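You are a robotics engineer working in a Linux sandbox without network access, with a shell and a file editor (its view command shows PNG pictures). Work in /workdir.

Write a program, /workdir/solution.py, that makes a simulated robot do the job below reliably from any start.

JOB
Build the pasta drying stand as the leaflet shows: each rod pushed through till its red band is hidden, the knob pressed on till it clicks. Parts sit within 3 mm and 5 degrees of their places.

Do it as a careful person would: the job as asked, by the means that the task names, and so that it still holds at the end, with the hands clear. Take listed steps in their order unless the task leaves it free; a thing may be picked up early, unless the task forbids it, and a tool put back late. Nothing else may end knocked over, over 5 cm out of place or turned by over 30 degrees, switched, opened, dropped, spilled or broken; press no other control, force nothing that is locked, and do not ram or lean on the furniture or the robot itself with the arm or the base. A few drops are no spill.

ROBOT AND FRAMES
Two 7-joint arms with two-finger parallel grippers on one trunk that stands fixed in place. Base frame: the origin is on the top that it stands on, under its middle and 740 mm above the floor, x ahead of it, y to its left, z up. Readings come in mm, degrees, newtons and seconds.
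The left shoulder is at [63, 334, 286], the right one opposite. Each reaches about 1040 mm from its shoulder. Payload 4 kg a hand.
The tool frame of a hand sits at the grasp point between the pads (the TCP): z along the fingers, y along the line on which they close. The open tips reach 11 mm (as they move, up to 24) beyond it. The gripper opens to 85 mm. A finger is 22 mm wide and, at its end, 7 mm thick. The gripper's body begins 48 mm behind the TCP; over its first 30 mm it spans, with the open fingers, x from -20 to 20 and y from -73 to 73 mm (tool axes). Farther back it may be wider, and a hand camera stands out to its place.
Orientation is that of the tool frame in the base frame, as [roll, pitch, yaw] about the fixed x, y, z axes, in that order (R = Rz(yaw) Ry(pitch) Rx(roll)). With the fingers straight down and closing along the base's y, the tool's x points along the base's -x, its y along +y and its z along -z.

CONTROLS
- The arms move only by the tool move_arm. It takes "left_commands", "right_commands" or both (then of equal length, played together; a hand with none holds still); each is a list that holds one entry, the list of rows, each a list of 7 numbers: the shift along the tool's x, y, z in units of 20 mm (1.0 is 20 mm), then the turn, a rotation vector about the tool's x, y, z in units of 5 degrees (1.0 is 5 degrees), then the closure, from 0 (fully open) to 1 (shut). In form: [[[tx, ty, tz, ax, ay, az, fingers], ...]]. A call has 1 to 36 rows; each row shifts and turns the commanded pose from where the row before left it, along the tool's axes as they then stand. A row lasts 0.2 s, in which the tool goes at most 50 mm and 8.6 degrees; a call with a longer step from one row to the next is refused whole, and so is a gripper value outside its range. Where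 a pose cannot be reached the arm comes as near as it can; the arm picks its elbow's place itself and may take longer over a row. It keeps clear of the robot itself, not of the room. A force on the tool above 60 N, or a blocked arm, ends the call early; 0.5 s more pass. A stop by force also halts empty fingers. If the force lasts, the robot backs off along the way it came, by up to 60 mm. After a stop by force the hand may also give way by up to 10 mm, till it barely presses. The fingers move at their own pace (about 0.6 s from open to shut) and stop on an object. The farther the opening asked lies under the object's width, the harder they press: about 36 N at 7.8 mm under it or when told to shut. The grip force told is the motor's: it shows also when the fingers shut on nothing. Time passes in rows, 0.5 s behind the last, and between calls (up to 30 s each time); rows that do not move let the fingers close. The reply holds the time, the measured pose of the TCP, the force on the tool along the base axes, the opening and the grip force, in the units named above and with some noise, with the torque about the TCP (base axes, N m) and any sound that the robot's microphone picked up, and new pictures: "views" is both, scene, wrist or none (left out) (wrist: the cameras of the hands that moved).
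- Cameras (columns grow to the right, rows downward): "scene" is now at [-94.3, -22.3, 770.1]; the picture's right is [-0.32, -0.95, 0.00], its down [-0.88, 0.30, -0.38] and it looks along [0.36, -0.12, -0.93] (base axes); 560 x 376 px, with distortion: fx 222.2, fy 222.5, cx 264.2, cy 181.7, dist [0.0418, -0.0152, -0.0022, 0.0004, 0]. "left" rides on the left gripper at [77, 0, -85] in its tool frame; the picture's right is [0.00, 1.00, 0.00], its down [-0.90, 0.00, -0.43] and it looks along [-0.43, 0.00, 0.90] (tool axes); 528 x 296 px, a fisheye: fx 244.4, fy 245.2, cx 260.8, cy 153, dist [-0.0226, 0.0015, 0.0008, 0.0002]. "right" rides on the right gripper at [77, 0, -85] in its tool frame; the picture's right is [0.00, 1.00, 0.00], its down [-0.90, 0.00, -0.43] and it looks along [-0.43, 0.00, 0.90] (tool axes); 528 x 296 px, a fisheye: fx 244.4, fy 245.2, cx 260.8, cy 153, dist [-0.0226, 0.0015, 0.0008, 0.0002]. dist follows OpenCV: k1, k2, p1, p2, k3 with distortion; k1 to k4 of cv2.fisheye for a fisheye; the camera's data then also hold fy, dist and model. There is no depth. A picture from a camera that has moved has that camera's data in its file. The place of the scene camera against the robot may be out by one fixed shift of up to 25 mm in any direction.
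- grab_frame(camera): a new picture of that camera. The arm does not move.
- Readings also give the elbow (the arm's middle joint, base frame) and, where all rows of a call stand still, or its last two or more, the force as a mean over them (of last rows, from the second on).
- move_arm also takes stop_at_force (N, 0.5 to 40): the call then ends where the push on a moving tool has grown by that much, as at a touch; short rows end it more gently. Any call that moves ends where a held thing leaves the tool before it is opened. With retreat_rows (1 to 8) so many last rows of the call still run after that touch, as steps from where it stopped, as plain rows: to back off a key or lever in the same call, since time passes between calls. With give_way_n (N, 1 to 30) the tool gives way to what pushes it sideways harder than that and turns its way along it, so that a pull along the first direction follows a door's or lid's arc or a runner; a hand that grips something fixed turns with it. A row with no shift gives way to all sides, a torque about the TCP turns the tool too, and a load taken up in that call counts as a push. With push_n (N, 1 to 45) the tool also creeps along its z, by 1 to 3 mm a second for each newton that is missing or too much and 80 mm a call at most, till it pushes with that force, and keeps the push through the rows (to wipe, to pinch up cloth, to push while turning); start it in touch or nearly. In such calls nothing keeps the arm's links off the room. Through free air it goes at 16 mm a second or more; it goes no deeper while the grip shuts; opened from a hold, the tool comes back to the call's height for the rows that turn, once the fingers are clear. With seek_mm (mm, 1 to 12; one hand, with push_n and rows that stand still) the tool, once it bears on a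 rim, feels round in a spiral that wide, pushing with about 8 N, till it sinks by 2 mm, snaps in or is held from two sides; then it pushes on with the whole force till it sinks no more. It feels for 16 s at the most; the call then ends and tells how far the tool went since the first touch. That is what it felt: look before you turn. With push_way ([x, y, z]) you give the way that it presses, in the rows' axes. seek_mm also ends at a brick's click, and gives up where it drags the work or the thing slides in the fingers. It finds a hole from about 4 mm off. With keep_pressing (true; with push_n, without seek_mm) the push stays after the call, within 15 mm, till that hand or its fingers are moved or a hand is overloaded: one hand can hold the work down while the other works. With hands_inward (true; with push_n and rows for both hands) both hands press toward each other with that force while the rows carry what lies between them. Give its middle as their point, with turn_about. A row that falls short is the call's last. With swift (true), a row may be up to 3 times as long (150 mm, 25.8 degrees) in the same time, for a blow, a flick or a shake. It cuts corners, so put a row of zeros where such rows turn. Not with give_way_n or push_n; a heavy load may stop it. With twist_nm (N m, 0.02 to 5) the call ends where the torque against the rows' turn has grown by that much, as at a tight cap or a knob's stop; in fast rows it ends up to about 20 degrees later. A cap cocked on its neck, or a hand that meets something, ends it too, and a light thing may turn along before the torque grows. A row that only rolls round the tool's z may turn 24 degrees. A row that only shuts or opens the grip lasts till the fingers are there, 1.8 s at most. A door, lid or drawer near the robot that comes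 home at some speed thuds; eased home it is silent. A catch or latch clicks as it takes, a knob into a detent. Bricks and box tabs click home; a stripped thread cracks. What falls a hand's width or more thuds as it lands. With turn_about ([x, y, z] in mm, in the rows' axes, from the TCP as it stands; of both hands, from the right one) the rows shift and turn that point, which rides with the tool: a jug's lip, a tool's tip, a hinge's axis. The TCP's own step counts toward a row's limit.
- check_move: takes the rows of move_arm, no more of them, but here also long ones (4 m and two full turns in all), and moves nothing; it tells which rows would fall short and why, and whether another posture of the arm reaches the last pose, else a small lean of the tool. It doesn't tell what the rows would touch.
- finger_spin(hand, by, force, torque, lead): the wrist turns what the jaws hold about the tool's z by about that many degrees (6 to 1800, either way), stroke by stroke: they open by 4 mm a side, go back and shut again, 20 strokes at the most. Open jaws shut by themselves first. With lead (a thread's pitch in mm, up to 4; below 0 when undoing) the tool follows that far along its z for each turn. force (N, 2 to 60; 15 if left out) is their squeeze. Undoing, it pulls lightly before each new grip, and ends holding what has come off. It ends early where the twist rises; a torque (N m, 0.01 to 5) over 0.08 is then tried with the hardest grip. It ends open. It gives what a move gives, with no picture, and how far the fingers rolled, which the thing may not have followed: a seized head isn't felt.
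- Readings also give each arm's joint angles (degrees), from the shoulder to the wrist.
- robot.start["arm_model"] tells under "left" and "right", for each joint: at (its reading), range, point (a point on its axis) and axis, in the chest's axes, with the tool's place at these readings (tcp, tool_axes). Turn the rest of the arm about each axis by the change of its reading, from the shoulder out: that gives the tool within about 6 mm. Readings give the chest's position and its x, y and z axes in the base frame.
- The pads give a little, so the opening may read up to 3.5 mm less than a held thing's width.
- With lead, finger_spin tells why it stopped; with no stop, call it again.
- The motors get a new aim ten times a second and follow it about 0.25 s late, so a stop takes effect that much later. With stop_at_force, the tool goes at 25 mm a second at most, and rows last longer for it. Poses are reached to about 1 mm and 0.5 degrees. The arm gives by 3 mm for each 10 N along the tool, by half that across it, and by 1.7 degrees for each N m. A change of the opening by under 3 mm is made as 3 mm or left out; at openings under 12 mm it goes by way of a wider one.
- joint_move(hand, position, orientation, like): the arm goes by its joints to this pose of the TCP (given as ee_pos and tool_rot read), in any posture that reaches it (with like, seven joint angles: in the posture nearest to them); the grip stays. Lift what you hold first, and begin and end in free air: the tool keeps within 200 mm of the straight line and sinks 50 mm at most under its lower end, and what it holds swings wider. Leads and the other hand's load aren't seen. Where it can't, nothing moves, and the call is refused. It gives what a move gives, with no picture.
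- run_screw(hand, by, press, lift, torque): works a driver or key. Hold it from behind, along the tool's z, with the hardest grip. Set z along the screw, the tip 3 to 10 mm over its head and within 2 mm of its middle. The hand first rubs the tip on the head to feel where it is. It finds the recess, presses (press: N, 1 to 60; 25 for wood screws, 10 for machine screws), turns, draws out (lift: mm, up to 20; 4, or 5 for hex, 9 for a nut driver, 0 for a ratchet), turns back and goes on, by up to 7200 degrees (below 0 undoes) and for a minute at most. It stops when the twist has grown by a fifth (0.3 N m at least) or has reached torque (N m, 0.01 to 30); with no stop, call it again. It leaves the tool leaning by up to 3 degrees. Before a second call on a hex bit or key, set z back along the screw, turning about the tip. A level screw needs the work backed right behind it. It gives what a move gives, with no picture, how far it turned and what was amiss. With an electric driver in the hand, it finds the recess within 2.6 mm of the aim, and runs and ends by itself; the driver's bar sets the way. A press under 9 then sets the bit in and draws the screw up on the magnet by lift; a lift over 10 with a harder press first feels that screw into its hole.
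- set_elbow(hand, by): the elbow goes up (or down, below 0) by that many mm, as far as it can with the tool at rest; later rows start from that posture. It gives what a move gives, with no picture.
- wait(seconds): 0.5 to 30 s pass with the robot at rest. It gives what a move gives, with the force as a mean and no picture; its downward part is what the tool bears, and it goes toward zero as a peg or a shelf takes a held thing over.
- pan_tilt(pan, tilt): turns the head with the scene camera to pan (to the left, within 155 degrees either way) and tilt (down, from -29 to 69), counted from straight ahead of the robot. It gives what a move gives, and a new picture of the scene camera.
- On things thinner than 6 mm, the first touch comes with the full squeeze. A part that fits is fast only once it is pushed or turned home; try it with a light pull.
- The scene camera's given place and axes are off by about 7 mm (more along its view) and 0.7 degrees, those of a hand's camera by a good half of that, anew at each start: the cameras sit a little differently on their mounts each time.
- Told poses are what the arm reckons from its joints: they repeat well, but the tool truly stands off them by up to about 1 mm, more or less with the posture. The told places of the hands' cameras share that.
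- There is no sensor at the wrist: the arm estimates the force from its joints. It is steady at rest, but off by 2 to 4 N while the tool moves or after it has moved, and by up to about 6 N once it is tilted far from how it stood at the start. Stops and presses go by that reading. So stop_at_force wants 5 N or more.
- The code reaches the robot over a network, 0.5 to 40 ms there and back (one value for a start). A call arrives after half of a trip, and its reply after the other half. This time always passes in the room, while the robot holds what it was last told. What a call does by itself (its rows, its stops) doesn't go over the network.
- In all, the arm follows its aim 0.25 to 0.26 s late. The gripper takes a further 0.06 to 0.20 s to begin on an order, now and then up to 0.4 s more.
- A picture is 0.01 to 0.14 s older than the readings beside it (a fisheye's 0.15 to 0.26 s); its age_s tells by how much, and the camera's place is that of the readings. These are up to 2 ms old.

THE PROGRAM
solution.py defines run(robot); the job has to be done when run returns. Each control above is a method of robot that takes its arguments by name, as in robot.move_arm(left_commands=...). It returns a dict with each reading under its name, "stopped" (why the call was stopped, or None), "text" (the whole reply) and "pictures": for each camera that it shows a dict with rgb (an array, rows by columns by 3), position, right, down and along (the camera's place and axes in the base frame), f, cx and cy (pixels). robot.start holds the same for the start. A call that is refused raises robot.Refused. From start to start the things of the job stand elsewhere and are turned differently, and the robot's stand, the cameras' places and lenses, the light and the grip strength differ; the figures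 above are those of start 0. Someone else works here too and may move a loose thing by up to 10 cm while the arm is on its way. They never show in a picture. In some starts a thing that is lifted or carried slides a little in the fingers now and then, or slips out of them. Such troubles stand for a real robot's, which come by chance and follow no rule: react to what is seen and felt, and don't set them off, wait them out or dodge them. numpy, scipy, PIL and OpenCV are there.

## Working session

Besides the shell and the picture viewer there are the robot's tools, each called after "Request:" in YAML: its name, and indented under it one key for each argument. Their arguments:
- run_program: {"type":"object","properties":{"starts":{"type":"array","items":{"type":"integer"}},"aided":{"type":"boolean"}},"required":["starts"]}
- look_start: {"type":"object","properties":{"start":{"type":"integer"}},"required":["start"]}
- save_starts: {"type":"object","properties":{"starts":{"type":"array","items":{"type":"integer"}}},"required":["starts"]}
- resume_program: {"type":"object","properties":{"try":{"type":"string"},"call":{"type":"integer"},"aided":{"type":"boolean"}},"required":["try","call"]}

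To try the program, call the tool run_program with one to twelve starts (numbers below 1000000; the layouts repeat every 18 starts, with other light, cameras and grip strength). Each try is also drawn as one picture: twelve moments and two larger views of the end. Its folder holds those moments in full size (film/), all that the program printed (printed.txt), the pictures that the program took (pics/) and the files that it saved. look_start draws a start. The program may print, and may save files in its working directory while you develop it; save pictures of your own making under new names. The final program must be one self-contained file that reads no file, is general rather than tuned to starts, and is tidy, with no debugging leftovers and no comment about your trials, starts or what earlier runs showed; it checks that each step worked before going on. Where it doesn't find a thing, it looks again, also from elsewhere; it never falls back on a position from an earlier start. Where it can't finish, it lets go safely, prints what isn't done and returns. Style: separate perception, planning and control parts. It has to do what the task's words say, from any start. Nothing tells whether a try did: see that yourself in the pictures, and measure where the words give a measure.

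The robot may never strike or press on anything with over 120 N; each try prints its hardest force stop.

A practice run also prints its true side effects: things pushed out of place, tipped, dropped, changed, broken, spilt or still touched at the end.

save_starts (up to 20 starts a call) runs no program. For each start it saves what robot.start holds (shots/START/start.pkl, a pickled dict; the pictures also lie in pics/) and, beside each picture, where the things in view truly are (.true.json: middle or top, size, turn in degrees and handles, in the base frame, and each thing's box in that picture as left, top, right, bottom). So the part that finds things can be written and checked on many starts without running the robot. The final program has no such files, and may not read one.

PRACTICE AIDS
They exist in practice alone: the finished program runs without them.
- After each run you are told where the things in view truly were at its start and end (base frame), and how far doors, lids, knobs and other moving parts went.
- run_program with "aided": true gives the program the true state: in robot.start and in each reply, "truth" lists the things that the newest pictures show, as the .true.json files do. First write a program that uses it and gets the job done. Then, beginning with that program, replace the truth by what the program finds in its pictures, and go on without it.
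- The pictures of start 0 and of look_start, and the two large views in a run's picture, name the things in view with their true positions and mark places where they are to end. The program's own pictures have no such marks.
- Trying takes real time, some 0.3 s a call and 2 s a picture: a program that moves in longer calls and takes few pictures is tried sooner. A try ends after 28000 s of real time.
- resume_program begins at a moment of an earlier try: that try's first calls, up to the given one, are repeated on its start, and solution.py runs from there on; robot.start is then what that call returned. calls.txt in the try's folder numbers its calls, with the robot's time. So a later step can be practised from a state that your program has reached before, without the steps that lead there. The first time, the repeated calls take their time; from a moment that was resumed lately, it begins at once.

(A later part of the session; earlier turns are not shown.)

View /workdir/runs/002_start1/pics/000_scene.png

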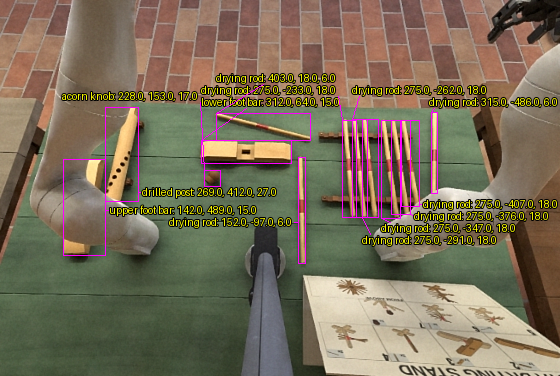

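```bash
cd /workdir; mkdir -p tmp; python3 -c "
import pickle,cv2,numpy as np
ims=[]
for s in range(18):
    d=pickle.load(open(f'shots/{s}/start.pkl','rb'))
    im=d['pictures']['scene']['rgb'][:,:,::-1].copy()
    cv2.putText(im,str(s),(5,25),0,0.9,(0,255,255),2)
    ims.append(im)
    print(s,d['head pan, tilt'],d['left_ee_pos'],d['right_ee_pos'],d['pictures']['scene']['position'],d['chest position'], im.shape, d['pictures']['left']['rgb'].shape)
for k in range(2):
    a=ims[9*k:9*k+9]
    cv2.imwrite(f'tmp/all{k}.png',np.vstack([np.hstack(a[i*3:i*3+3]) for i in range(3)]))
"
python3 -c "
import json
for s in range(18):
    T={}
    for c in ['scene','left','right']:
        for t in json.load(open(f'/workdir/shots/{s}/pics/000_{c}.true.json'))['things']:
            T[(t['name'],tuple(t['centre']))]=t
    print('==',s)
    for k,t in sorted(T.items()): print('  ',t['name'],t['centre'],t['size'],t['yaw'],t['tilt'],t['foot_top_z'],{a:b for a,b in t.items() if a not in ['name','centre','size','yaw','tilt','foot_top_z','box']})
"
```

```text
0 [-18.8, 67.9] [542.9, -14.3, 326.5] [500.5, -561.9, 271.1] [-94.3 -22.3 770.1] [0.2, 0.0, 285.8] (376, 560, 3) (296, 528, 3)
1 [1.0, 68.8] [540.5, -56.3, 337.0] [500.9, -561.7, 252.4] [-92.    1.3 769.1] [0.0, -0.0, 285.8] (376, 560, 3) (296, 528, 3)
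2 [-25.4, 63.3] [536.0, -88.7, 262.8] [170.8, -662.2, 338.0] [-89.8 -33.2 776. ] [0.1, -0.1, 286.0] (376, 560, 3) (296, 528, 3)
3 [-27.0, 61.4] [539.7, -62.2, 311.4] [392.4, -564.2, 343.4] [-87.9 -36.8 778.7] [0.0, 0.1, 285.9] (376, 560, 3) (296, 528, 3)
4 [-34.2, 66.3] [450.5, -89.9, 296.2] [207.7, -782.4, 266.3] [-100.2  -40.6  772. ] [-0.1, 0.0, 285.6] (376, 560, 3) (296, 528, 3)
5 [-24.5, 66.3] [452.2, -82.6, 276.4] [469.0, -495.1, 312.6] [-94.1 -30.  772. ] [-0.2, -0.2, 285.7] (376, 560, 3) (296, 528, 3)
6 [-19.1, 61.6] [374.9, -30.9, 349.0] [376.9, -483.3, 309.7] [-83.8 -26.3 778.3] [0.1, 0.1, 285.7] (376, 560, 3) (296, 528, 3)
7 [-24.7, 65.9] [376.0, -11.9, 345.6] [206.5, -781.6, 264.9] [-93.6 -30.5 772.5] [-0.1, 0.2, 285.6] (376, 560, 3) (296, 528, 3)
8 [-26.1, 63.9] [374.8, -30.6, 269.2] [407.0, -633.2, 312.0] [-91.3 -33.7 775.2] [-0.2, -0.1, 285.8] (376, 560, 3) (296, 528, 3)
9 [-4.9, 65.1] [376.9, -1.0, 345.3] [384.2, -384.3, 334.2] [-85.8  -6.4 773.5] [0.1, 0.1, 285.8] (376, 560, 3) (296, 528, 3)
10 [-28.6, 67.0] [376.0, -23.3, 259.1] [342.9, -515.9, 345.3] [-97.6 -34.  771.2] [0.0, 0.2, 285.8] (376, 560, 3) (296, 528, 3)
11 [-27.0, 66.6] [538.6, -72.6, 283.9] [169.7, -661.9, 319.2] [-95.9 -32.7 771.7] [-0.1, 0.1, 285.9] (376, 560, 3) (296, 528, 3)
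12 [-35.9, 68.8] [541.9, -42.4, 336.7] [171.2, -662.2, 339.6] [-105.   -39.8  769.1] [-0.1, 0.0, 286.0] (376, 560, 3) (296, 528, 3)
13 [-9.8, 68.8] [540.0, 65.0, 311.8] [448.0, -438.2, 269.1] [-93.1 -11.5 769.1] [-0.2, -0.1, 285.7] (376, 560, 3) (296, 528, 3)
14 [-36.4, 66.0] [536.5, -86.9, 270.2] [419.8, -627.6, 269.9] [-101.3  -43.3  772.5] [-0.0, -0.1, 285.7] (376, 560, 3) (296, 528, 3)
15 [-27.5, 64.3] [542.0, -41.0, 296.5] [448.7, -493.5, 297.0] [-92.6 -35.  774.6] [0.1, 0.0, 285.8] (376, 560, 3) (296, 528, 3)
16 [-28.0, 65.0] [454.3, -74.3, 354.5] [396.9, -589.1, 354.6] [-94.1 -35.1 773.7] [0.2, 0.1, 285.8] (376, 560, 3) (296, 528, 3)
17 [-37.8, 61.0] [376.3, -7.4, 251.3] [408.9, -631.8, 310.3] [-95.5 -50.  779.3] [0.1, 0.1, 285.7] (376, 560, 3) (296, 528, 3)
== 0
   acorn knob [409.0, 70.0, 17.0] [34.0, 34.0, 42.0] 48.0 90 [0.0, 34.0] {}
   drilled post [319.0, 162.0, 27.0] [38.0, 38.0, 343.0] 90.0 90 [6.0, 48.0] {}
   drying rod [246.0, -760.0, 6.0] [300.0, 12.0, 12.0] 156.0 0 [0.0, 12.0] {}
   drying rod [325.0, -657.0, 18.0] [300.0, 12.0, 12.0] 180.0 5 [11.0, 25.0] {}
   drying rod [325.0, -598.0, 18.0] [300.0, 12.0, 12.0] 180.0 5 [11.0, 25.0] {}
   drying rod [325.0, -569.0, 18.0] [300.0, 12.0, 12.0] 180.0 5 [11.0, 25.0] {}
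   drying rod [325.0, -541.0, 18.0] [300.0, 12.0, 12.0] 180.0 5 [11.0, 25.0] {}
   drying rod [325.0, -512.0, 18.0] [300.0, 12.0, 12.0] 180.0 5 [11.0, 25.0] {}
   drying rod [325.0, -483.0, 18.0] [300.0, 12.0, 12.0] 180.0 5 [11.0, 25.0] {}
   drying rod [325.0, -454.0, 18.0] [300.0, 12.0, 12.0] 180.0 5 [11.0, 25.0] {}
   drying rod [423.0, -293.0, 6.0] [300.0, 12.0, 12.0] -65.0 0 [0.0, 12.0] {}
   lower foot bar [212.0, -261.0, 15.0] [260.0, 50.0, 30.0] 124.0 0 [0.0, 30.0] {}
   upper foot bar [192.0, -4.0, 15.0] [260.0, 50.0, 30.0] -40.0 0 [0.0, 30.0] {}
== 1
   acorn knob [228.0, 153.0, 17.0] [34.0, 34.0, 42.0] 142.0 90 [0.0, 34.0] {}
   drilled post [269.0, 412.0, 27.0] [38.0, 38.0, 343.0] 90.0 90 [6.0, 48.0] {}
   drying rod [152.0, -97.0, 6.0] [300.0, 12.0, 12.0] -180.0 0 [0.0, 12.0] {}
   drying rod [275.0, -407.0, 18.0] [300.0, 12.0, 12.0] 180.0 5 [11.0, 25.0] {}
   drying rod [275.0, -376.0, 18.0] [300.0, 12.0, 12.0] -180.0 5 [11.0, 25.0] {}
   drying rod [275.0, -347.0, 18.0] [300.0, 12.0, 12.0] -180.0 5 [11.0, 25.0] {}
   drying rod [275.0, -291.0, 18.0] [300.0, 12.0, 12.0] 180.0 5 [11.0, 25.0] {}
   drying rod [275.0, -262.0, 18.0] [300.0, 12.0, 12.0] 180.0 5 [11.0, 25.0] {}
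   drying rod [275.0, -233.0, 18.0] [300.0, 12.0, 12.0] 180.0 5 [11.0, 25.0] {}
   drying rod [315.0, -486.0, 6.0] [300.0, 12.0, 12.0] 169.0 0 [0.0, 12.0] {}
   drying rod [403.0, 18.0, 6.0] [300.0, 12.0, 12.0] -105.0 0 [0.0, 12.0] {}
   lower foot bar [312.0, 64.0, 15.0] [260.0, 50.0, 30.0] -90.0 0 [0.0, 30.0] {}
   upper foot bar [142.0, 489.0, 15.0] [260.0, 50.0, 30.0] 4.0 0 [0.0, 30.0] {}
== 2
   acorn knob [455.0, -64.0, 17.0] [34.0, 34.0, 42.0] 45.0 90 [0.0, 34.0] {}
   drilled post [319.0, 162.0, 27.0] [38.0, 38.0, 343.0] 90.0 90 [6.0, 48.0] {}
   drying rod [325.0, -657.0, 18.0] [300.0, 12.0, 12.0] 180.0 5 [11.0, 25.0] {}
   drying rod [325.0, -626.0, 18.0] [300.0, 12.0, 12.0] -180.0 5 [11.0, 25.0] {}
   drying rod [325.0, -597.0, 18.0] [300.0, 12.0, 12.0] -180.0 5 [11.0, 25.0] {}
   drying rod [325.0, -568.0, 18.0] [300.0, 12.0, 12.0] -180.0 5 [11.0, 25.0] {}
   drying rod [325.0, -541.0, 18.0] [300.0, 12.0, 12.0] 180.0 5 [11.0, 25.0] {}
   drying rod [325.0, -512.0, 18.0] [300.0, 12.0, 12.0] 180.0 5 [11.0, 25.0] {}
   drying rod [325.0, -483.0, 18.0] [300.0, 12.0, 12.0] 180.0 5 [11.0, 25.0] {}
   drying rod [326.0, -734.0, 6.0] [300.0, 12.0, 12.0] -6.0 0 [0.0, 12.0] {}
   drying rod [440.0, -312.0, 6.0] [300.0, 12.0, 12.0] 67.0 0 [0.0, 12.0] {}
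   leaflet [-26.0, -618.0, 133.0] [420.0, 193.0, 265.0] 103.0 0 [0.0, 265.0] {}
   lower foot bar [248.0, -190.0, 15.0] [260.0, 50.0, 30.0] 75.0 0 [0.0, 30.0] {}
   upper foot bar [216.0, 62.0, 15.0] [260.0, 50.0, 30.0] 170.0 0 [0.0, 30.0] {}
== 3
   acorn knob [367.0, -293.0, 17.0] [34.0, 34.0, 42.0] -21.0 90 [0.0, 34.0] {}
   drilled post [319.0, 162.0, 27.0] [38.0, 38.0, 343.0] 90.0 90 [6.0, 48.0] {}
   drying rod [325.0, -657.0, 18.0] [300.0, 12.0, 12.0] 180.0 5 [11.0, 25.0] {}
   drying rod [325.0, -626.0, 18.0] [300.0, 12.0, 12.0] -180.0 5 [11.0, 25.0] {}
   drying rod [325.0, -597.0, 18.0] [300.0, 12.0, 12.0] -180.0 5 [11.0, 25.0] {}
   drying rod [325.0, -568.0, 18.0] [300.0, 12.0, 12.0] -180.0 5 [11.0, 25.0] {}
   drying rod [325.0, -541.0, 18.0] [300.0, 12.0, 12.0] 180.0 5 [11.0, 25.0] {}
   drying rod [325.0, -512.0, 18.0] [300.0, 12.0, 12.0] 180.0 5 [11.0, 25.0] {}
   drying rod [325.0, -483.0, 18.0] [300.0, 12.0, 12.0] 180.0 5 [11.0, 25.0] {}
   drying rod [325.0, -454.0, 18.0] [300.0, 12.0, 12.0] 180.0 5 [11.0, 25.0] {}
   drying rod [325.0, -425.0, 18.0] [300.0, 12.0, 12.0] -180.0 5 [11.0, 25.0] {}
   lower foot bar [222.0, -181.0, 15.0] [260.0, 50.0, 30.0] -70.0 0 [0.0, 30.0] {}
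   upper foot bar [270.0, 72.0, 15.0] [260.0, 50.0, 30.0] -7.0 0 [0.0, 30.0] {}
== 4
   acorn knob [10.0, -168.0, 17.0] [34.0, 34.0, 42.0] 30.0 90 [0.0, 34.0] {}
   drilled post [219.0, 162.0, 27.0] [38.0, 38.0, 343.0] 90.0 90 [6.0, 48.0] {}
   drying rod [222.0, -761.0, 6.0] [300.0, 12.0, 12.0] 167.0 0 [0.0, 12.0] {}
   drying rod [225.0, -657.0, 18.0] [300.0, 12.0, 12.0] 180.0 5 [11.0, 25.0] {}
   drying rod [225.0, -598.0, 18.0] [300.0, 12.0, 12.0] 180.0 5 [11.0, 25.0] {}
   drying rod [225.0, -569.0, 18.0] [300.0, 12.0, 12.0] 180.0 5 [11.0, 25.0] {}
   drying rod [225.0, -541.0, 18.0] [300.0, 12.0, 12.0] 180.0 5 [11.0, 25.0] {}
   drying rod [225.0, -512.0, 18.0] [300.0, 12.0, 12.0] 180.0 5 [11.0, 25.0] {}
   drying rod [225.0, -483.0, 18.0] [300.0, 12.0, 12.0] 180.0 5 [11.0, 25.0] {}
   drying rod [225.0, -425.0, 18.0] [300.0, 12.0, 12.0] 180.0 5 [11.0, 25.0] {}
   drying rod [324.0, -206.0, 6.0] [300.0, 12.0, 12.0] 116.0 0 [0.0, 12.0] {}
   lower foot bar [180.0, -237.0, 15.0] [260.0, 50.0, 30.0] 88.0 0 [0.0, 30.0] {}
   upper foot bar [194.0, 30.0, 15.0] [260.0, 50.0, 30.0] 16.0 0 [0.0, 30.0] {}
== 5
   acorn knob [335.0, -257.0, 17.0] [34.0, 34.0, 42.0] -67.0 90 [0.0, 34.0] {}
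   drilled post [269.0, 262.0, 27.0] [38.0, 38.0, 343.0] 90.0 90 [6.0, 48.0] {}
   drying rod [162.0, -658.0, 6.0] [300.0, 12.0, 12.0] 22.0 0 [0.0, 12.0] {}
   drying rod [211.0, -468.0, 16.0] [300.0, 12.0, 12.0] 0.0 8 [-1.0, 33.0] {}
   drying rod [275.0, -526.0, 18.0] [300.0, 12.0, 12.0] -180.0 5 [11.0, 25.0] {}
   drying rod [275.0, -497.0, 18.0] [300.0, 12.0, 12.0] -180.0 5 [11.0, 25.0] {}
   drying rod [275.0, -441.0, 18.0] [300.0, 12.0, 12.0] 180.0 5 [11.0, 25.0] {}
   drying rod [275.0, -412.0, 18.0] [300.0, 12.0, 12.0] 180.0 5 [11.0, 25.0] {}
   drying rod [275.0, -383.0, 18.0] [300.0, 12.0, 12.0] 180.0 5 [11.0, 25.0] {}
   drying rod [275.0, -354.0, 18.0] [300.0, 12.0, 12.0] 180.0 5 [11.0, 25.0] {}
   drying rod [275.0, -325.0, 18.0] [300.0, 12.0, 12.0] 180.0 5 [11.0, 25.0] {}
   lower foot bar [243.0, -50.0, 15.0] [260.0, 50.0, 30.0] -112.0 0 [0.0, 30.0] {}
   upper foot bar [275.0, 165.0, 15.0] [260.0, 50.0, 30.0] 4.0 0 [0.0, 30.0] {}
== 6
   acorn knob [165.0, -21.0, 17.0] [34.0, 34.0, 42.0] 155.0 90 [0.0, 34.0] {}
   drilled post [219.0, 212.0, 27.0] [38.0, 38.0, 343.0] 90.0 90 [6.0, 48.0] {}
   drying rod [225.0, -607.0, 18.0] [300.0, 12.0, 12.0] 180.0 5 [11.0, 25.0] {}
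   drying rod [225.0, -577.0, 18.0] [300.0, 12.0, 12.0] 180.0 5 [11.0, 25.0] {}
   drying rod [225.0, -548.0, 18.0] [300.0, 12.0, 12.0] 180.0 5 [11.0, 25.0] {}
   drying rod [225.0, -519.0, 18.0] [300.0, 12.0, 12.0] 180.0 5 [11.0, 25.0] {}
   drying rod [225.0, -462.0, 18.0] [300.0, 12.0, 12.0] 180.0 5 [11.0, 25.0] {}
   drying rod [225.0, -433.0, 18.0] [300.0, 12.0, 12.0] 180.0 5 [11.0, 25.0] {}
   drying rod [225.0, -404.0, 18.0] [300.0, 12.0, 12.0] 180.0 5 [11.0, 25.0] {}
   drying rod [241.0, -695.0, 6.0] [300.0, 12.0, 12.0] -5.0 0 [0.0, 12.0] {}
   drying rod [242.0, -245.0, 6.0] [300.0, 12.0, 12.0] -2.0 0 [0.0, 12.0] {}
   lower foot bar [193.0, -135.0, 15.0] [260.0, 50.0, 30.0] 160.0 0 [0.0, 30.0] {}
   upper foot bar [276.0, 126.0, 15.0] [260.0, 50.0, 30.0] 172.0 0 [0.0, 30.0] {}
== 7
   acorn knob [303.0, -194.0, 17.0] [34.0, 34.0, 42.0] -13.0 90 [0.0, 34.0] {}
   drilled post [219.0, 162.0, 27.0] [38.0, 38.0, 343.0] 90.0 90 [6.0, 48.0] {}
   drying rod [225.0, -627.0, 18.0] [300.0, 12.0, 12.0] 180.0 5 [11.0, 25.0] {}
   drying rod [225.0, -598.0, 18.0] [300.0, 12.0, 12.0] 180.0 5 [11.0, 25.0] {}
   drying rod [225.0, -569.0, 18.0] [300.0, 12.0, 12.0] 180.0 5 [11.0, 25.0] {}
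   drying rod [225.0, -541.0, 18.0] [300.0, 12.0, 12.0] 180.0 5 [11.0, 25.0] {}
   drying rod [225.0, -512.0, 18.0] [300.0, 12.0, 12.0] 180.0 5 [11.0, 25.0] {}
   drying rod [225.0, -483.0, 18.0] [300.0, 12.0, 12.0] 180.0 5 [11.0, 25.0] {}
   drying rod [225.0, -454.0, 18.0] [300.0, 12.0, 12.0] 180.0 5 [11.0, 25.0] {}
   drying rod [225.0, -425.0, 18.0] [300.0, 12.0, 12.0] 180.0 5 [11.0, 25.0] {}
   drying rod [247.0, -717.0, 6.0] [300.0, 12.0, 12.0] 11.0 0 [0.0, 12.0] {}
   lower foot bar [171.0, -208.0, 15.0] [260.0, 50.0, 30.0] 102.0 0 [0.0, 30.0] {}
   upper foot bar [212.0, 32.0, 15.0] [260.0, 50.0, 30.0] -16.0 0 [0.0, 30.0] {}
== 8
   acorn knob [360.0, -150.0, 17.0] [34.0, 34.0, 42.0] 90.0 90 [0.0, 34.0] {}
   drilled post [269.0, 162.0, 27.0] [38.0, 38.0, 343.0] 90.0 90 [6.0, 48.0] {}
   drying rod [260.0, -754.0, 6.0] [300.0, 12.0, 12.0] -153.0 0 [0.0, 12.0] {}
   drying rod [275.0, -657.0, 18.0] [300.0, 12.0, 12.0] 180.0 5 [11.0, 25.0] {}
   drying rod [275.0, -627.0, 18.0] [300.0, 12.0, 12.0] 180.0 5 [11.0, 25.0] {}
   drying rod [275.0, -569.0, 18.0] [300.0, 12.0, 12.0] 180.0 5 [11.0, 25.0] {}
   drying rod [275.0, -541.0, 18.0] [300.0, 12.0, 12.0] 180.0 5 [11.0, 25.0] {}
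   drying rod [275.0, -512.0, 18.0] [300.0, 12.0, 12.0] 180.0 5 [11.0, 25.0] {}
   drying rod [275.0, -483.0, 18.0] [300.0, 12.0, 12.0] 180.0 5 [11.0, 25.0] {}
   drying rod [275.0, -454.0, 18.0] [300.0, 12.0, 12.0] 180.0 5 [11.0, 25.0] {}
   drying rod [293.0, -356.0, 6.0] [300.0, 12.0, 12.0] 3.0 0 [0.0, 12.0] {}
   lower foot bar [165.0, -232.0, 15.0] [260.0, 50.0, 30.0] -1.0 0 [0.0, 30.0] {}
   upper foot bar [236.0, -2.0, 15.0] [260.0, 50.0, 30.0] 134.0 0 [0.0, 30.0] {}
== 9
   acorn knob [278.0, 203.0, 17.0] [34.0, 34.0, 42.0] 99.0 90 [0.0, 34.0] {}
   drilled post [269.0, 412.0, 27.0] [38.0, 38.0, 343.0] 90.0 90 [6.0, 48.0] {}
   drying rod [184.0, -91.0, 6.0] [300.0, 12.0, 12.0] -168.0 0 [0.0, 12.0] {}
   drying rod [252.0, -533.0, 6.0] [300.0, 12.0, 12.0] -159.0 0 [0.0, 12.0] {}
   drying rod [275.0, -348.0, 18.0] [300.0, 12.0, 12.0] 180.0 5 [11.0, 25.0] {}
   drying rod [275.0, -319.0, 18.0] [300.0, 12.0, 12.0] 180.0 5 [11.0, 25.0] {}
   drying rod [275.0, -291.0, 18.0] [300.0, 12.0, 12.0] 180.0 5 [11.0, 25.0] {}
   drying rod [275.0, -262.0, 18.0] [300.0, 12.0, 12.0] 180.0 5 [11.0, 25.0] {}
   drying rod [275.0, -233.0, 18.0] [300.0, 12.0, 12.0] 180.0 5 [11.0, 25.0] {}
   drying rod [275.0, -204.0, 18.0] [300.0, 12.0, 12.0] 180.0 5 [11.0, 25.0] {}
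   drying rod [275.0, -175.0, 18.0] [300.0, 12.0, 12.0] 180.0 5 [11.0, 25.0] {}
   lower foot bar [232.0, 39.0, 15.0] [260.0, 50.0, 30.0] -23.0 0 [0.0, 30.0] {}
   upper foot bar [314.0, 290.0, 15.0] [260.0, 50.0, 30.0] -178.0 0 [0.0, 30.0] {}
== 10
   acorn knob [317.0, -68.0, 17.0] [34.0, 34.0, 42.0] -120.0 90 [0.0, 34.0] {}
   drilled post [219.0, 162.0, 27.0] [38.0, 38.0, 343.0] 90.0 90 [6.0, 48.0] {}
   drying rod [64.0, -168.0, 6.0] [300.0, 12.0, 12.0] -34.0 0 [0.0, 12.0] {}
   drying rod [126.0, -745.0, 6.0] [300.0, 12.0, 12.0] -19.0 0 [0.0, 12.0] {}
   drying rod [225.0, -657.0, 18.0] [300.0, 12.0, 12.0] 180.0 5 [11.0, 25.0] {}
   drying rod [225.0, -598.0, 18.0] [300.0, 12.0, 12.0] 180.0 5 [11.0, 25.0] {}
   drying rod [225.0, -569.0, 18.0] [300.0, 12.0, 12.0] 180.0 5 [11.0, 25.0] {}
   drying rod [225.0, -541.0, 18.0] [300.0, 12.0, 12.0] 180.0 5 [11.0, 25.0] {}
   drying rod [225.0, -512.0, 18.0] [300.0, 12.0, 12.0] 180.0 5 [11.0, 25.0] {}
   drying rod [225.0, -425.0, 18.0] [300.0, 12.0, 12.0] 180.0 5 [11.0, 25.0] {}
   drying rod [247.0, -239.0, 6.0] [300.0, 12.0, 12.0] -88.0 0 [0.0, 12.0] {}
   lower foot bar [359.0, -249.0, 15.0] [260.0, 50.0, 30.0] 102.0 0 [0.0, 30.0] {}
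   upper foot bar [181.0, 78.0, 15.0] [260.0, 50.0, 30.0] 180.0 0 [0.0, 30.0] {}
== 11
   acorn knob [239.0, -367.0, 17.0] [34.0, 34.0, 42.0] -92.0 90 [0.0, 34.0] {}
   drilled post [219.0, 162.0, 27.0] [38.0, 38.0, 343.0] 90.0 90 [6.0, 48.0] {}
   drying rod [201.0, -657.0, 18.0] [300.0, 12.0, 12.0] 0.0 15 [10.0, 25.0] {}
   drying rod [225.0, -597.0, 18.0] [300.0, 12.0, 12.0] -180.0 5 [11.0, 25.0] {}
   drying rod [225.0, -568.0, 18.0] [300.0, 12.0, 12.0] -180.0 5 [11.0, 25.0] {}
   drying rod [225.0, -541.0, 18.0] [300.0, 12.0, 12.0] 180.0 5 [11.0, 25.0] {}
   drying rod [225.0, -512.0, 18.0] [300.0, 12.0, 12.0] 180.0 5 [11.0, 25.0] {}
   drying rod [225.0, -483.0, 18.0] [300.0, 12.0, 12.0] 180.0 5 [11.0, 25.0] {}
   drying rod [225.0, -454.0, 18.0] [300.0, 12.0, 12.0] 180.0 5 [11.0, 25.0] {}
   drying rod [225.0, -425.0, 18.0] [300.0, 12.0, 12.0] 180.0 5 [11.0, 25.0] {}
   drying rod [245.0, -739.0, 6.0] [300.0, 12.0, 12.0] 167.0 0 [0.0, 12.0] {}
   leaflet [-117.0, -528.0, 133.0] [420.0, 193.0, 265.0] 88.0 0 [0.0, 265.0] {}
   lower foot bar [77.0, -161.0, 15.0] [260.0, 50.0, 30.0] 32.0 0 [0.0, 30.0] {}
   upper foot bar [196.0, 37.0, 15.0] [260.0, 50.0, 30.0] -4.0 0 [0.0, 30.0] {}
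== 12
   acorn knob [357.0, -311.0, 17.0] [34.0, 34.0, 42.0] -39.0 90 [0.0, 34.0] {}
   drilled post [219.0, 162.0, 27.0] [38.0, 38.0, 343.0] 90.0 90 [6.0, 48.0] {}
   drying rod [225.0, -627.0, 18.0] [300.0, 12.0, 12.0] 180.0 5 [11.0, 25.0] {}
   drying rod [225.0, -598.0, 18.0] [300.0, 12.0, 12.0] 180.0 5 [11.0, 25.0] {}
   drying rod [225.0, -569.0, 18.0] [300.0, 12.0, 12.0] 180.0 5 [11.0, 25.0] {}
   drying rod [225.0, -541.0, 18.0] [300.0, 12.0, 12.0] 180.0 5 [11.0, 25.0] {}
   drying rod [225.0, -512.0, 18.0] [300.0, 12.0, 12.0] 180.0 5 [11.0, 25.0] {}
   drying rod [225.0, -483.0, 18.0] [300.0, 12.0, 12.0] 180.0 5 [11.0, 25.0] {}
   drying rod [225.0, -454.0, 18.0] [300.0, 12.0, 12.0] 180.0 5 [11.0, 25.0] {}
   drying rod [225.0, -425.0, 18.0] [300.0, 12.0, 12.0] 180.0 5 [11.0, 25.0] {}
   drying rod [228.0, -734.0, 6.0] [300.0, 12.0, 12.0] -173.0 0 [0.0, 12.0] {}
   leaflet [-153.0, -547.0, 133.0] [420.0, 193.0, 265.0] 76.0 0 [0.0, 265.0] {}
   lower foot bar [104.0, -227.0, 15.0] [260.0, 50.0, 30.0] 2.0 0 [0.0, 30.0] {}
   upper foot bar [288.0, -36.0, 15.0] [260.0, 50.0, 30.0] -119.0 0 [0.0, 30.0] {}
== 13
   acorn knob [351.0, 479.0, 17.0] [34.0, 34.0, 42.0] -51.0 90 [0.0, 34.0] {}
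   drilled post [269.0, 412.0, 27.0] [38.0, 38.0, 343.0] 90.0 90 [6.0, 48.0] {}
   drying rod [225.0, -510.0, 6.0] [300.0, 12.0, 12.0] -160.0 0 [0.0, 12.0] {}
   drying rod [275.0, -407.0, 18.0] [300.0, 12.0, 12.0] 180.0 5 [11.0, 25.0] {}
   drying rod [275.0, -377.0, 18.0] [300.0, 12.0, 12.0] 180.0 5 [11.0, 25.0] {}
   drying rod [275.0, -348.0, 18.0] [300.0, 12.0, 12.0] 180.0 5 [11.0, 25.0] {}
   drying rod [275.0, -291.0, 18.0] [300.0, 12.0, 12.0] 180.0 5 [11.0, 25.0] {}
   drying rod [275.0, -262.0, 18.0] [300.0, 12.0, 12.0] 180.0 5 [11.0, 25.0] {}
   drying rod [275.0, -233.0, 18.0] [300.0, 12.0, 12.0] 180.0 5 [11.0, 25.0] {}
   drying rod [275.0, -204.0, 18.0] [300.0, 12.0, 12.0] 180.0 5 [11.0, 25.0] {}
   drying rod [275.0, -138.0, 6.0] [300.0, 12.0, 12.0] 4.0 0 [0.0, 12.0] {}
   lower foot bar [178.0, 75.0, 15.0] [260.0, 50.0, 30.0] -73.0 0 [0.0, 30.0] {}
   upper foot bar [408.0, 107.0, 15.0] [260.0, 50.0, 30.0] -75.0 0 [0.0, 30.0] {}
== 14
   acorn knob [94.0, -44.0, 17.0] [34.0, 34.0, 42.0] -131.0 90 [0.0, 34.0] {}
   drilled post [219.0, 162.0, 27.0] [38.0, 38.0, 343.0] 90.0 90 [6.0, 48.0] {}
   drying rod [109.0, -761.0, 6.0] [300.0, 12.0, 12.0] -177.0 0 [0.0, 12.0] {}
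   drying rod [225.0, -626.0, 18.0] [300.0, 12.0, 12.0] -180.0 5 [11.0, 25.0] {}
   drying rod [225.0, -597.0, 18.0] [300.0, 12.0, 12.0] -180.0 5 [11.0, 25.0] {}
   drying rod [225.0, -568.0, 18.0] [300.0, 12.0, 12.0] -180.0 5 [11.0, 25.0] {}
   drying rod [225.0, -541.0, 18.0] [300.0, 12.0, 12.0] 180.0 5 [11.0, 25.0] {}
   drying rod [225.0, -512.0, 18.0] [300.0, 12.0, 12.0] 180.0 5 [11.0, 25.0] {}
   drying rod [225.0, -454.0, 18.0] [300.0, 12.0, 12.0] 180.0 5 [11.0, 25.0] {}
   drying rod [225.0, -425.0, 18.0] [300.0, 12.0, 12.0] 180.0 5 [11.0, 25.0] {}
   drying rod [338.0, -193.0, 6.0] [300.0, 12.0, 12.0] 106.0 0 [0.0, 12.0] {}
   lower foot bar [182.0, -241.0, 15.0] [260.0, 50.0, 30.0] 107.0 0 [0.0, 30.0] {}
   upper foot bar [273.0, 92.0, 15.0] [260.0, 50.0, 30.0] 4.0 0 [0.0, 30.0] {}
== 15
   acorn knob [328.0, -134.0, 17.0] [34.0, 34.0, 42.0] 28.0 90 [0.0, 34.0] {}
   drilled post [269.0, 212.0, 27.0] [38.0, 38.0, 343.0] 90.0 90 [6.0, 48.0] {}
   drying rod [209.0, -699.0, 6.0] [300.0, 12.0, 12.0] -5.0 0 [0.0, 12.0] {}
   drying rod [275.0, -607.0, 18.0] [300.0, 12.0, 12.0] 180.0 5 [11.0, 25.0] {}
   drying rod [275.0, -577.0, 18.0] [300.0, 12.0, 12.0] 180.0 5 [11.0, 25.0] {}
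   drying rod [275.0, -548.0, 18.0] [300.0, 12.0, 12.0] 180.0 5 [11.0, 25.0] {}
   drying rod [275.0, -491.0, 18.0] [300.0, 12.0, 12.0] 180.0 5 [11.0, 25.0] {}
   drying rod [275.0, -462.0, 18.0] [300.0, 12.0, 12.0] 180.0 5 [11.0, 25.0] {}
   drying rod [275.0, -433.0, 18.0] [300.0, 12.0, 12.0] 180.0 5 [11.0, 25.0] {}
   drying rod [275.0, -404.0, 18.0] [300.0, 12.0, 12.0] 180.0 5 [11.0, 25.0] {}
   drying rod [275.0, -375.0, 18.0] [300.0, 12.0, 12.0] 180.0 5 [11.0, 25.0] {}
   lower foot bar [308.0, -295.0, 15.0] [260.0, 50.0, 30.0] -4.0 0 [0.0, 30.0] {}
   upper foot bar [256.0, 36.0, 15.0] [260.0, 50.0, 30.0] 142.0 0 [0.0, 30.0] {}
== 16
   acorn knob [314.0, -101.0, 17.0] [34.0, 34.0, 42.0] -71.0 90 [0.0, 34.0] {}
   drilled post [219.0, 162.0, 27.0] [38.0, 38.0, 343.0] 90.0 90 [6.0, 48.0] {}
   drying rod [225.0, -657.0, 18.0] [300.0, 12.0, 12.0] 180.0 5 [11.0, 25.0] {}
   drying rod [225.0, -627.0, 18.0] [300.0, 12.0, 12.0] 180.0 5 [11.0, 25.0] {}
   drying rod [225.0, -598.0, 18.0] [300.0, 12.0, 12.0] 180.0 5 [11.0, 25.0] {}
   drying rod [225.0, -569.0, 18.0] [300.0, 12.0, 12.0] 180.0 5 [11.0, 25.0] {}
   drying rod [225.0, -512.0, 18.0] [300.0, 12.0, 12.0] 180.0 5 [11.0, 25.0] {}
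   drying rod [225.0, -483.0, 18.0] [300.0, 12.0, 12.0] 180.0 5 [11.0, 25.0] {}
   drying rod [225.0, -454.0, 18.0] [300.0, 12.0, 12.0] 180.0 5 [11.0, 25.0] {}
   drying rod [244.0, -765.0, 6.0] [300.0, 12.0, 12.0] -160.0 0 [0.0, 12.0] {}
   drying rod [244.0, -250.0, 6.0] [300.0, 12.0, 12.0] 80.0 0 [0.0, 12.0] {}
   lower foot bar [156.0, -182.0, 15.0] [260.0, 50.0, 30.0] -92.0 0 [0.0, 30.0] {}
   upper foot bar [236.0, 31.0, 15.0] [260.0, 50.0, 30.0] 176.0 0 [0.0, 30.0] {}
== 17
   acorn knob [100.0, -220.0, 17.0] [34.0, 34.0, 42.0] -52.0 90 [0.0, 34.0] {}
   drilled post [219.0, 162.0, 27.0] [38.0, 38.0, 343.0] 90.0 90 [6.0, 48.0] {}
   drying rod [173.0, -769.0, 6.0] [300.0, 12.0, 12.0] 175.0 0 [0.0, 12.0] {}
   drying rod [225.0, -627.0, 18.0] [300.0, 12.0, 12.0] 180.0 5 [11.0, 25.0] {}
   drying rod [225.0, -598.0, 18.0] [300.0, 12.0, 12.0] 180.0 5 [11.0, 25.0] {}
   drying rod [225.0, -569.0, 18.0] [300.0, 12.0, 12.0] 180.0 5 [11.0, 25.0] {}
   drying rod [225.0, -512.0, 18.0] [300.0, 12.0, 12.0] 180.0 5 [11.0, 25.0] {}
   drying rod [225.0, -483.0, 18.0] [300.0, 12.0, 12.0] 180.0 5 [11.0, 25.0] {}
   drying rod [225.0, -454.0, 18.0] [300.0, 12.0, 12.0] 180.0 5 [11.0, 25.0] {}
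   drying rod [225.0, -425.0, 18.0] [300.0, 12.0, 12.0] 180.0 5 [11.0, 25.0] {}
   drying rod [261.0, -220.0, 6.0] [300.0, 12.0, 12.0] -90.0 0 [0.0, 12.0] {}
   lower foot bar [187.0, -203.0, 15.0] [260.0, 50.0, 30.0] 92.0 0 [0.0, 30.0] {}
   upper foot bar [348.0, -45.0, 15.0] [260.0, 50.0, 30.0] 80.0 0 [0.0, 30.0] {}
```

View /workdir/tmp/all0.png

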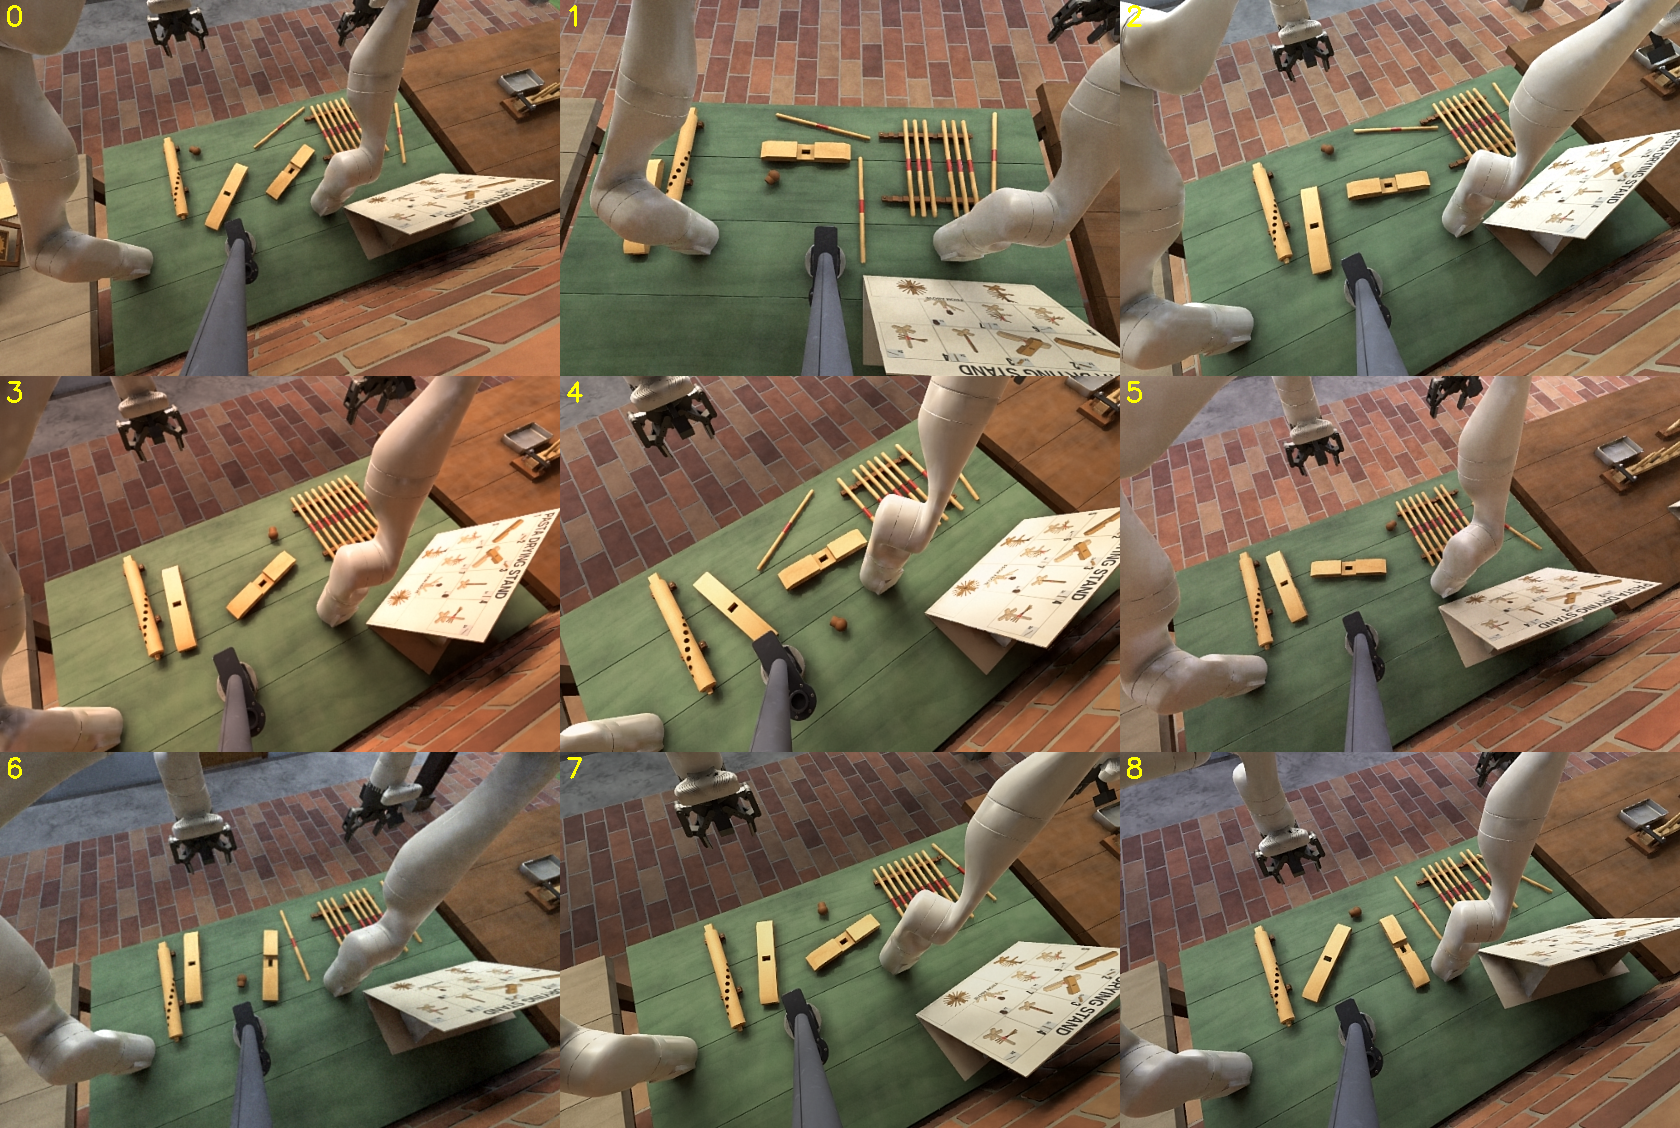

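View /workdir/tmp/all1.png

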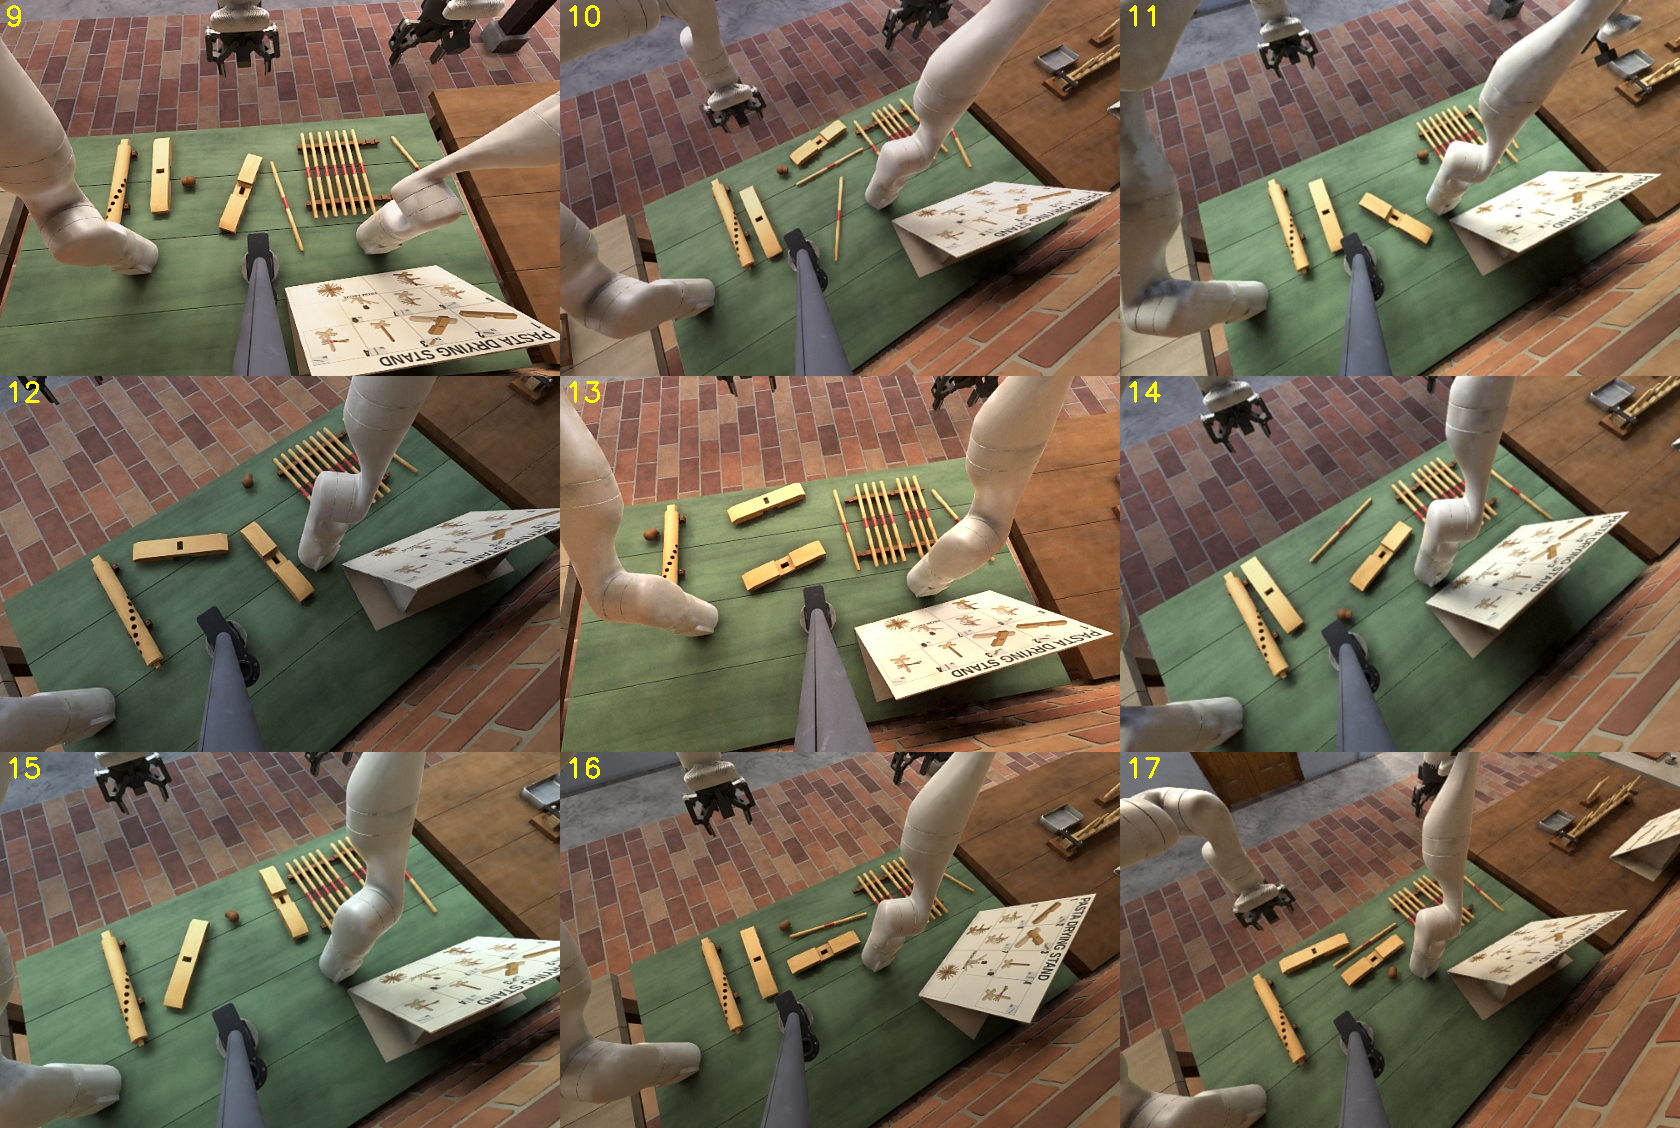

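```bash
cd /workdir; cat > lib0.py <<'EOF'
import numpy as np, pickle
from scipy.spatial.transform import Rotation as Rot
def rpy2R(a): return Rot.from_euler('xyz',a,degrees=True).as_matrix()
def R2rpy(R): return Rot.from_matrix(R).as_euler('xyz',degrees=True)
def unit(v): v=np.asarray(v,float); return v/np.linalg.norm(v)
def rv(v): return Rot.from_rotvec(v).as_matrix()
def frame_zx(z,x):
    z=unit(z); x=np.asarray(x,float); x=unit(x-z*(x@z)); return np.column_stack([x,np.cross(z,x),z])
CAM=np.array([77.,0,-85]); ALONG=unit([-0.43,0,0.903]); DOWN=unit([-0.903,0,-0.43])
def cam_pose(eye,target,down):
    al=unit(np.subtract(target,eye)); d=np.asarray(down,float); d=unit(d-al*(d@al))
    Rw=np.column_stack([np.cross(d,al),d,al]); Rt=np.column_stack([np.cross(DOWN,ALONG),DOWN,ALONG])
    R=Rw@Rt.T
    return np.asarray(eye,float)-R@CAM,R
class Kin:
    def __init__(s,start,hand):
        m=start['arm_model'][hand]; C=np.array(start['chest axes']).T; c=np.array(start['chest position'])
        s.q0=np.radians(m['at']); s.rng=np.radians(m['range']); s.P=np.array(m['point'])@C.T+c; s.A=np.array(m['axis'])@C.T
        s.A/=np.linalg.norm(s.A,axis=1)[:,None]
        s.t=C@np.array(m['tcp'])+c; s.R=C@np.array(m['tool_axes']).T
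    def fk(s,q):
        R=np.eye(3); t=np.zeros(3); P=[];A=[]
        for i in range(7):
            p=R@s.P[i]+t; a=R@s.A[i]; P.append(p);A.append(a)
            Q=rv(a*(q[i]-s.q0[i])); R=Q@R; t=Q@(t-p)+p
        return R@s.t+t,R@s.R,np.array(P),np.array(A)
    def ik(s,p,R,q,n=60):
        q=q.copy()
        for i in range(n):
            t,Q,P,A=s.fk(q); e=np.r_[(p-t)/300,Rot.from_matrix(R@Q.T).as_rotvec()]
            if np.linalg.norm(e)<1e-4: return q,True
            J=np.vstack([np.cross(A,t-P).T/300,A.T]); d=J.T@np.linalg.solve(J@J.T+1e-3*np.eye(6),e)
            d*=min(1,0.3/np.abs(d).max()); q=np.clip(q+d,s.rng[:,0],s.rng[:,1])
        return q,False
class Bot:
    def __init__(s,robot):
        s.r=robot; s.last=robot.start; s.grip={'left':0.,'right':0.}; s.n=0
    def pose(s,h): return np.array(s.last[h+'_ee_pos']),rpy2R(s.last[h+'_tool_rot'])
    def q(s,h): return s.last[h+'_joint angles']
    def rows(s,h,wps,step=45,turn=8,grip=None):
        p,R=s.pose(h); rows=[]
        if grip is not None: s.grip[h]=grip
        for p1,R1 in wps:
            p1=np.asarray(p1,float); w=Rot.from_matrix(R.T@R1).as_rotvec()
            n=max(1,int(np.ceil(max(np.linalg.norm(p1-p)/step,np.degrees(np.linalg.norm(w))/turn))))
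            d=(p1-p)/n
            for i in range(n):
                rows.append([*(R.T@d/20),*(np.degrees(w/n)/5),s.grip[h]]); R=R@rv(w/n)
            p=p1
        return [[float(x) for x in r] for r in rows]
    def go(s,h,p,R,views='none',step=45,turn=8,grip=None,still=0,**k):
        rows=s.rows(h,[(p,R)],step,turn,grip)+[[0,0,0,0,0,0,s.grip[h]]]*still
        while rows:
            r,rows=rows[:36],rows[36:]
            s.last=s.r.move_arm(**{h+'_commands':[r]},views='none' if rows else views,**k)
            if s.last['stopped']: break
        P,Q=s.pose(h)
        print('go',h,np.round(p,1),'err',np.round(P-p,1),np.degrees(Rot.from_matrix(Q@R.T).as_rotvec()).round(1),s.last['stopped'],s.q(h),s.last[h+'_ft_force'],s.last[h+'_gripper_width'])
        return s.last
    def jm(s,h,p,R,like=None):
        k={} if like is None else {'like':[float(x) for x in like]}
        s.last=s.r.joint_move(hand=h,position=[float(x) for x in p],orientation=[float(x) for x in R2rpy(R)],**k)
        print('jm',h,s.last['text'])
        return s.last
def down(yaw):
    a=np.radians(yaw); return frame_zx([0,0,-1],[np.cos(a),np.sin(a),0])
EOF
cat > solution.py <<'EOF'
import sys,os
sys.path.insert(0,'/workdir')
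def run(robot):
    print(os.getcwd(), os.listdir('.'), os.path.exists('/workdir/lib0.py'))
    print([a for a in dir(robot) if not a.startswith('_')])
    r=robot.pan_tilt(pan=-90,tilt=55)
    print(r['text'])
    print(r.keys())
EOF
```

```text
(no output)
```

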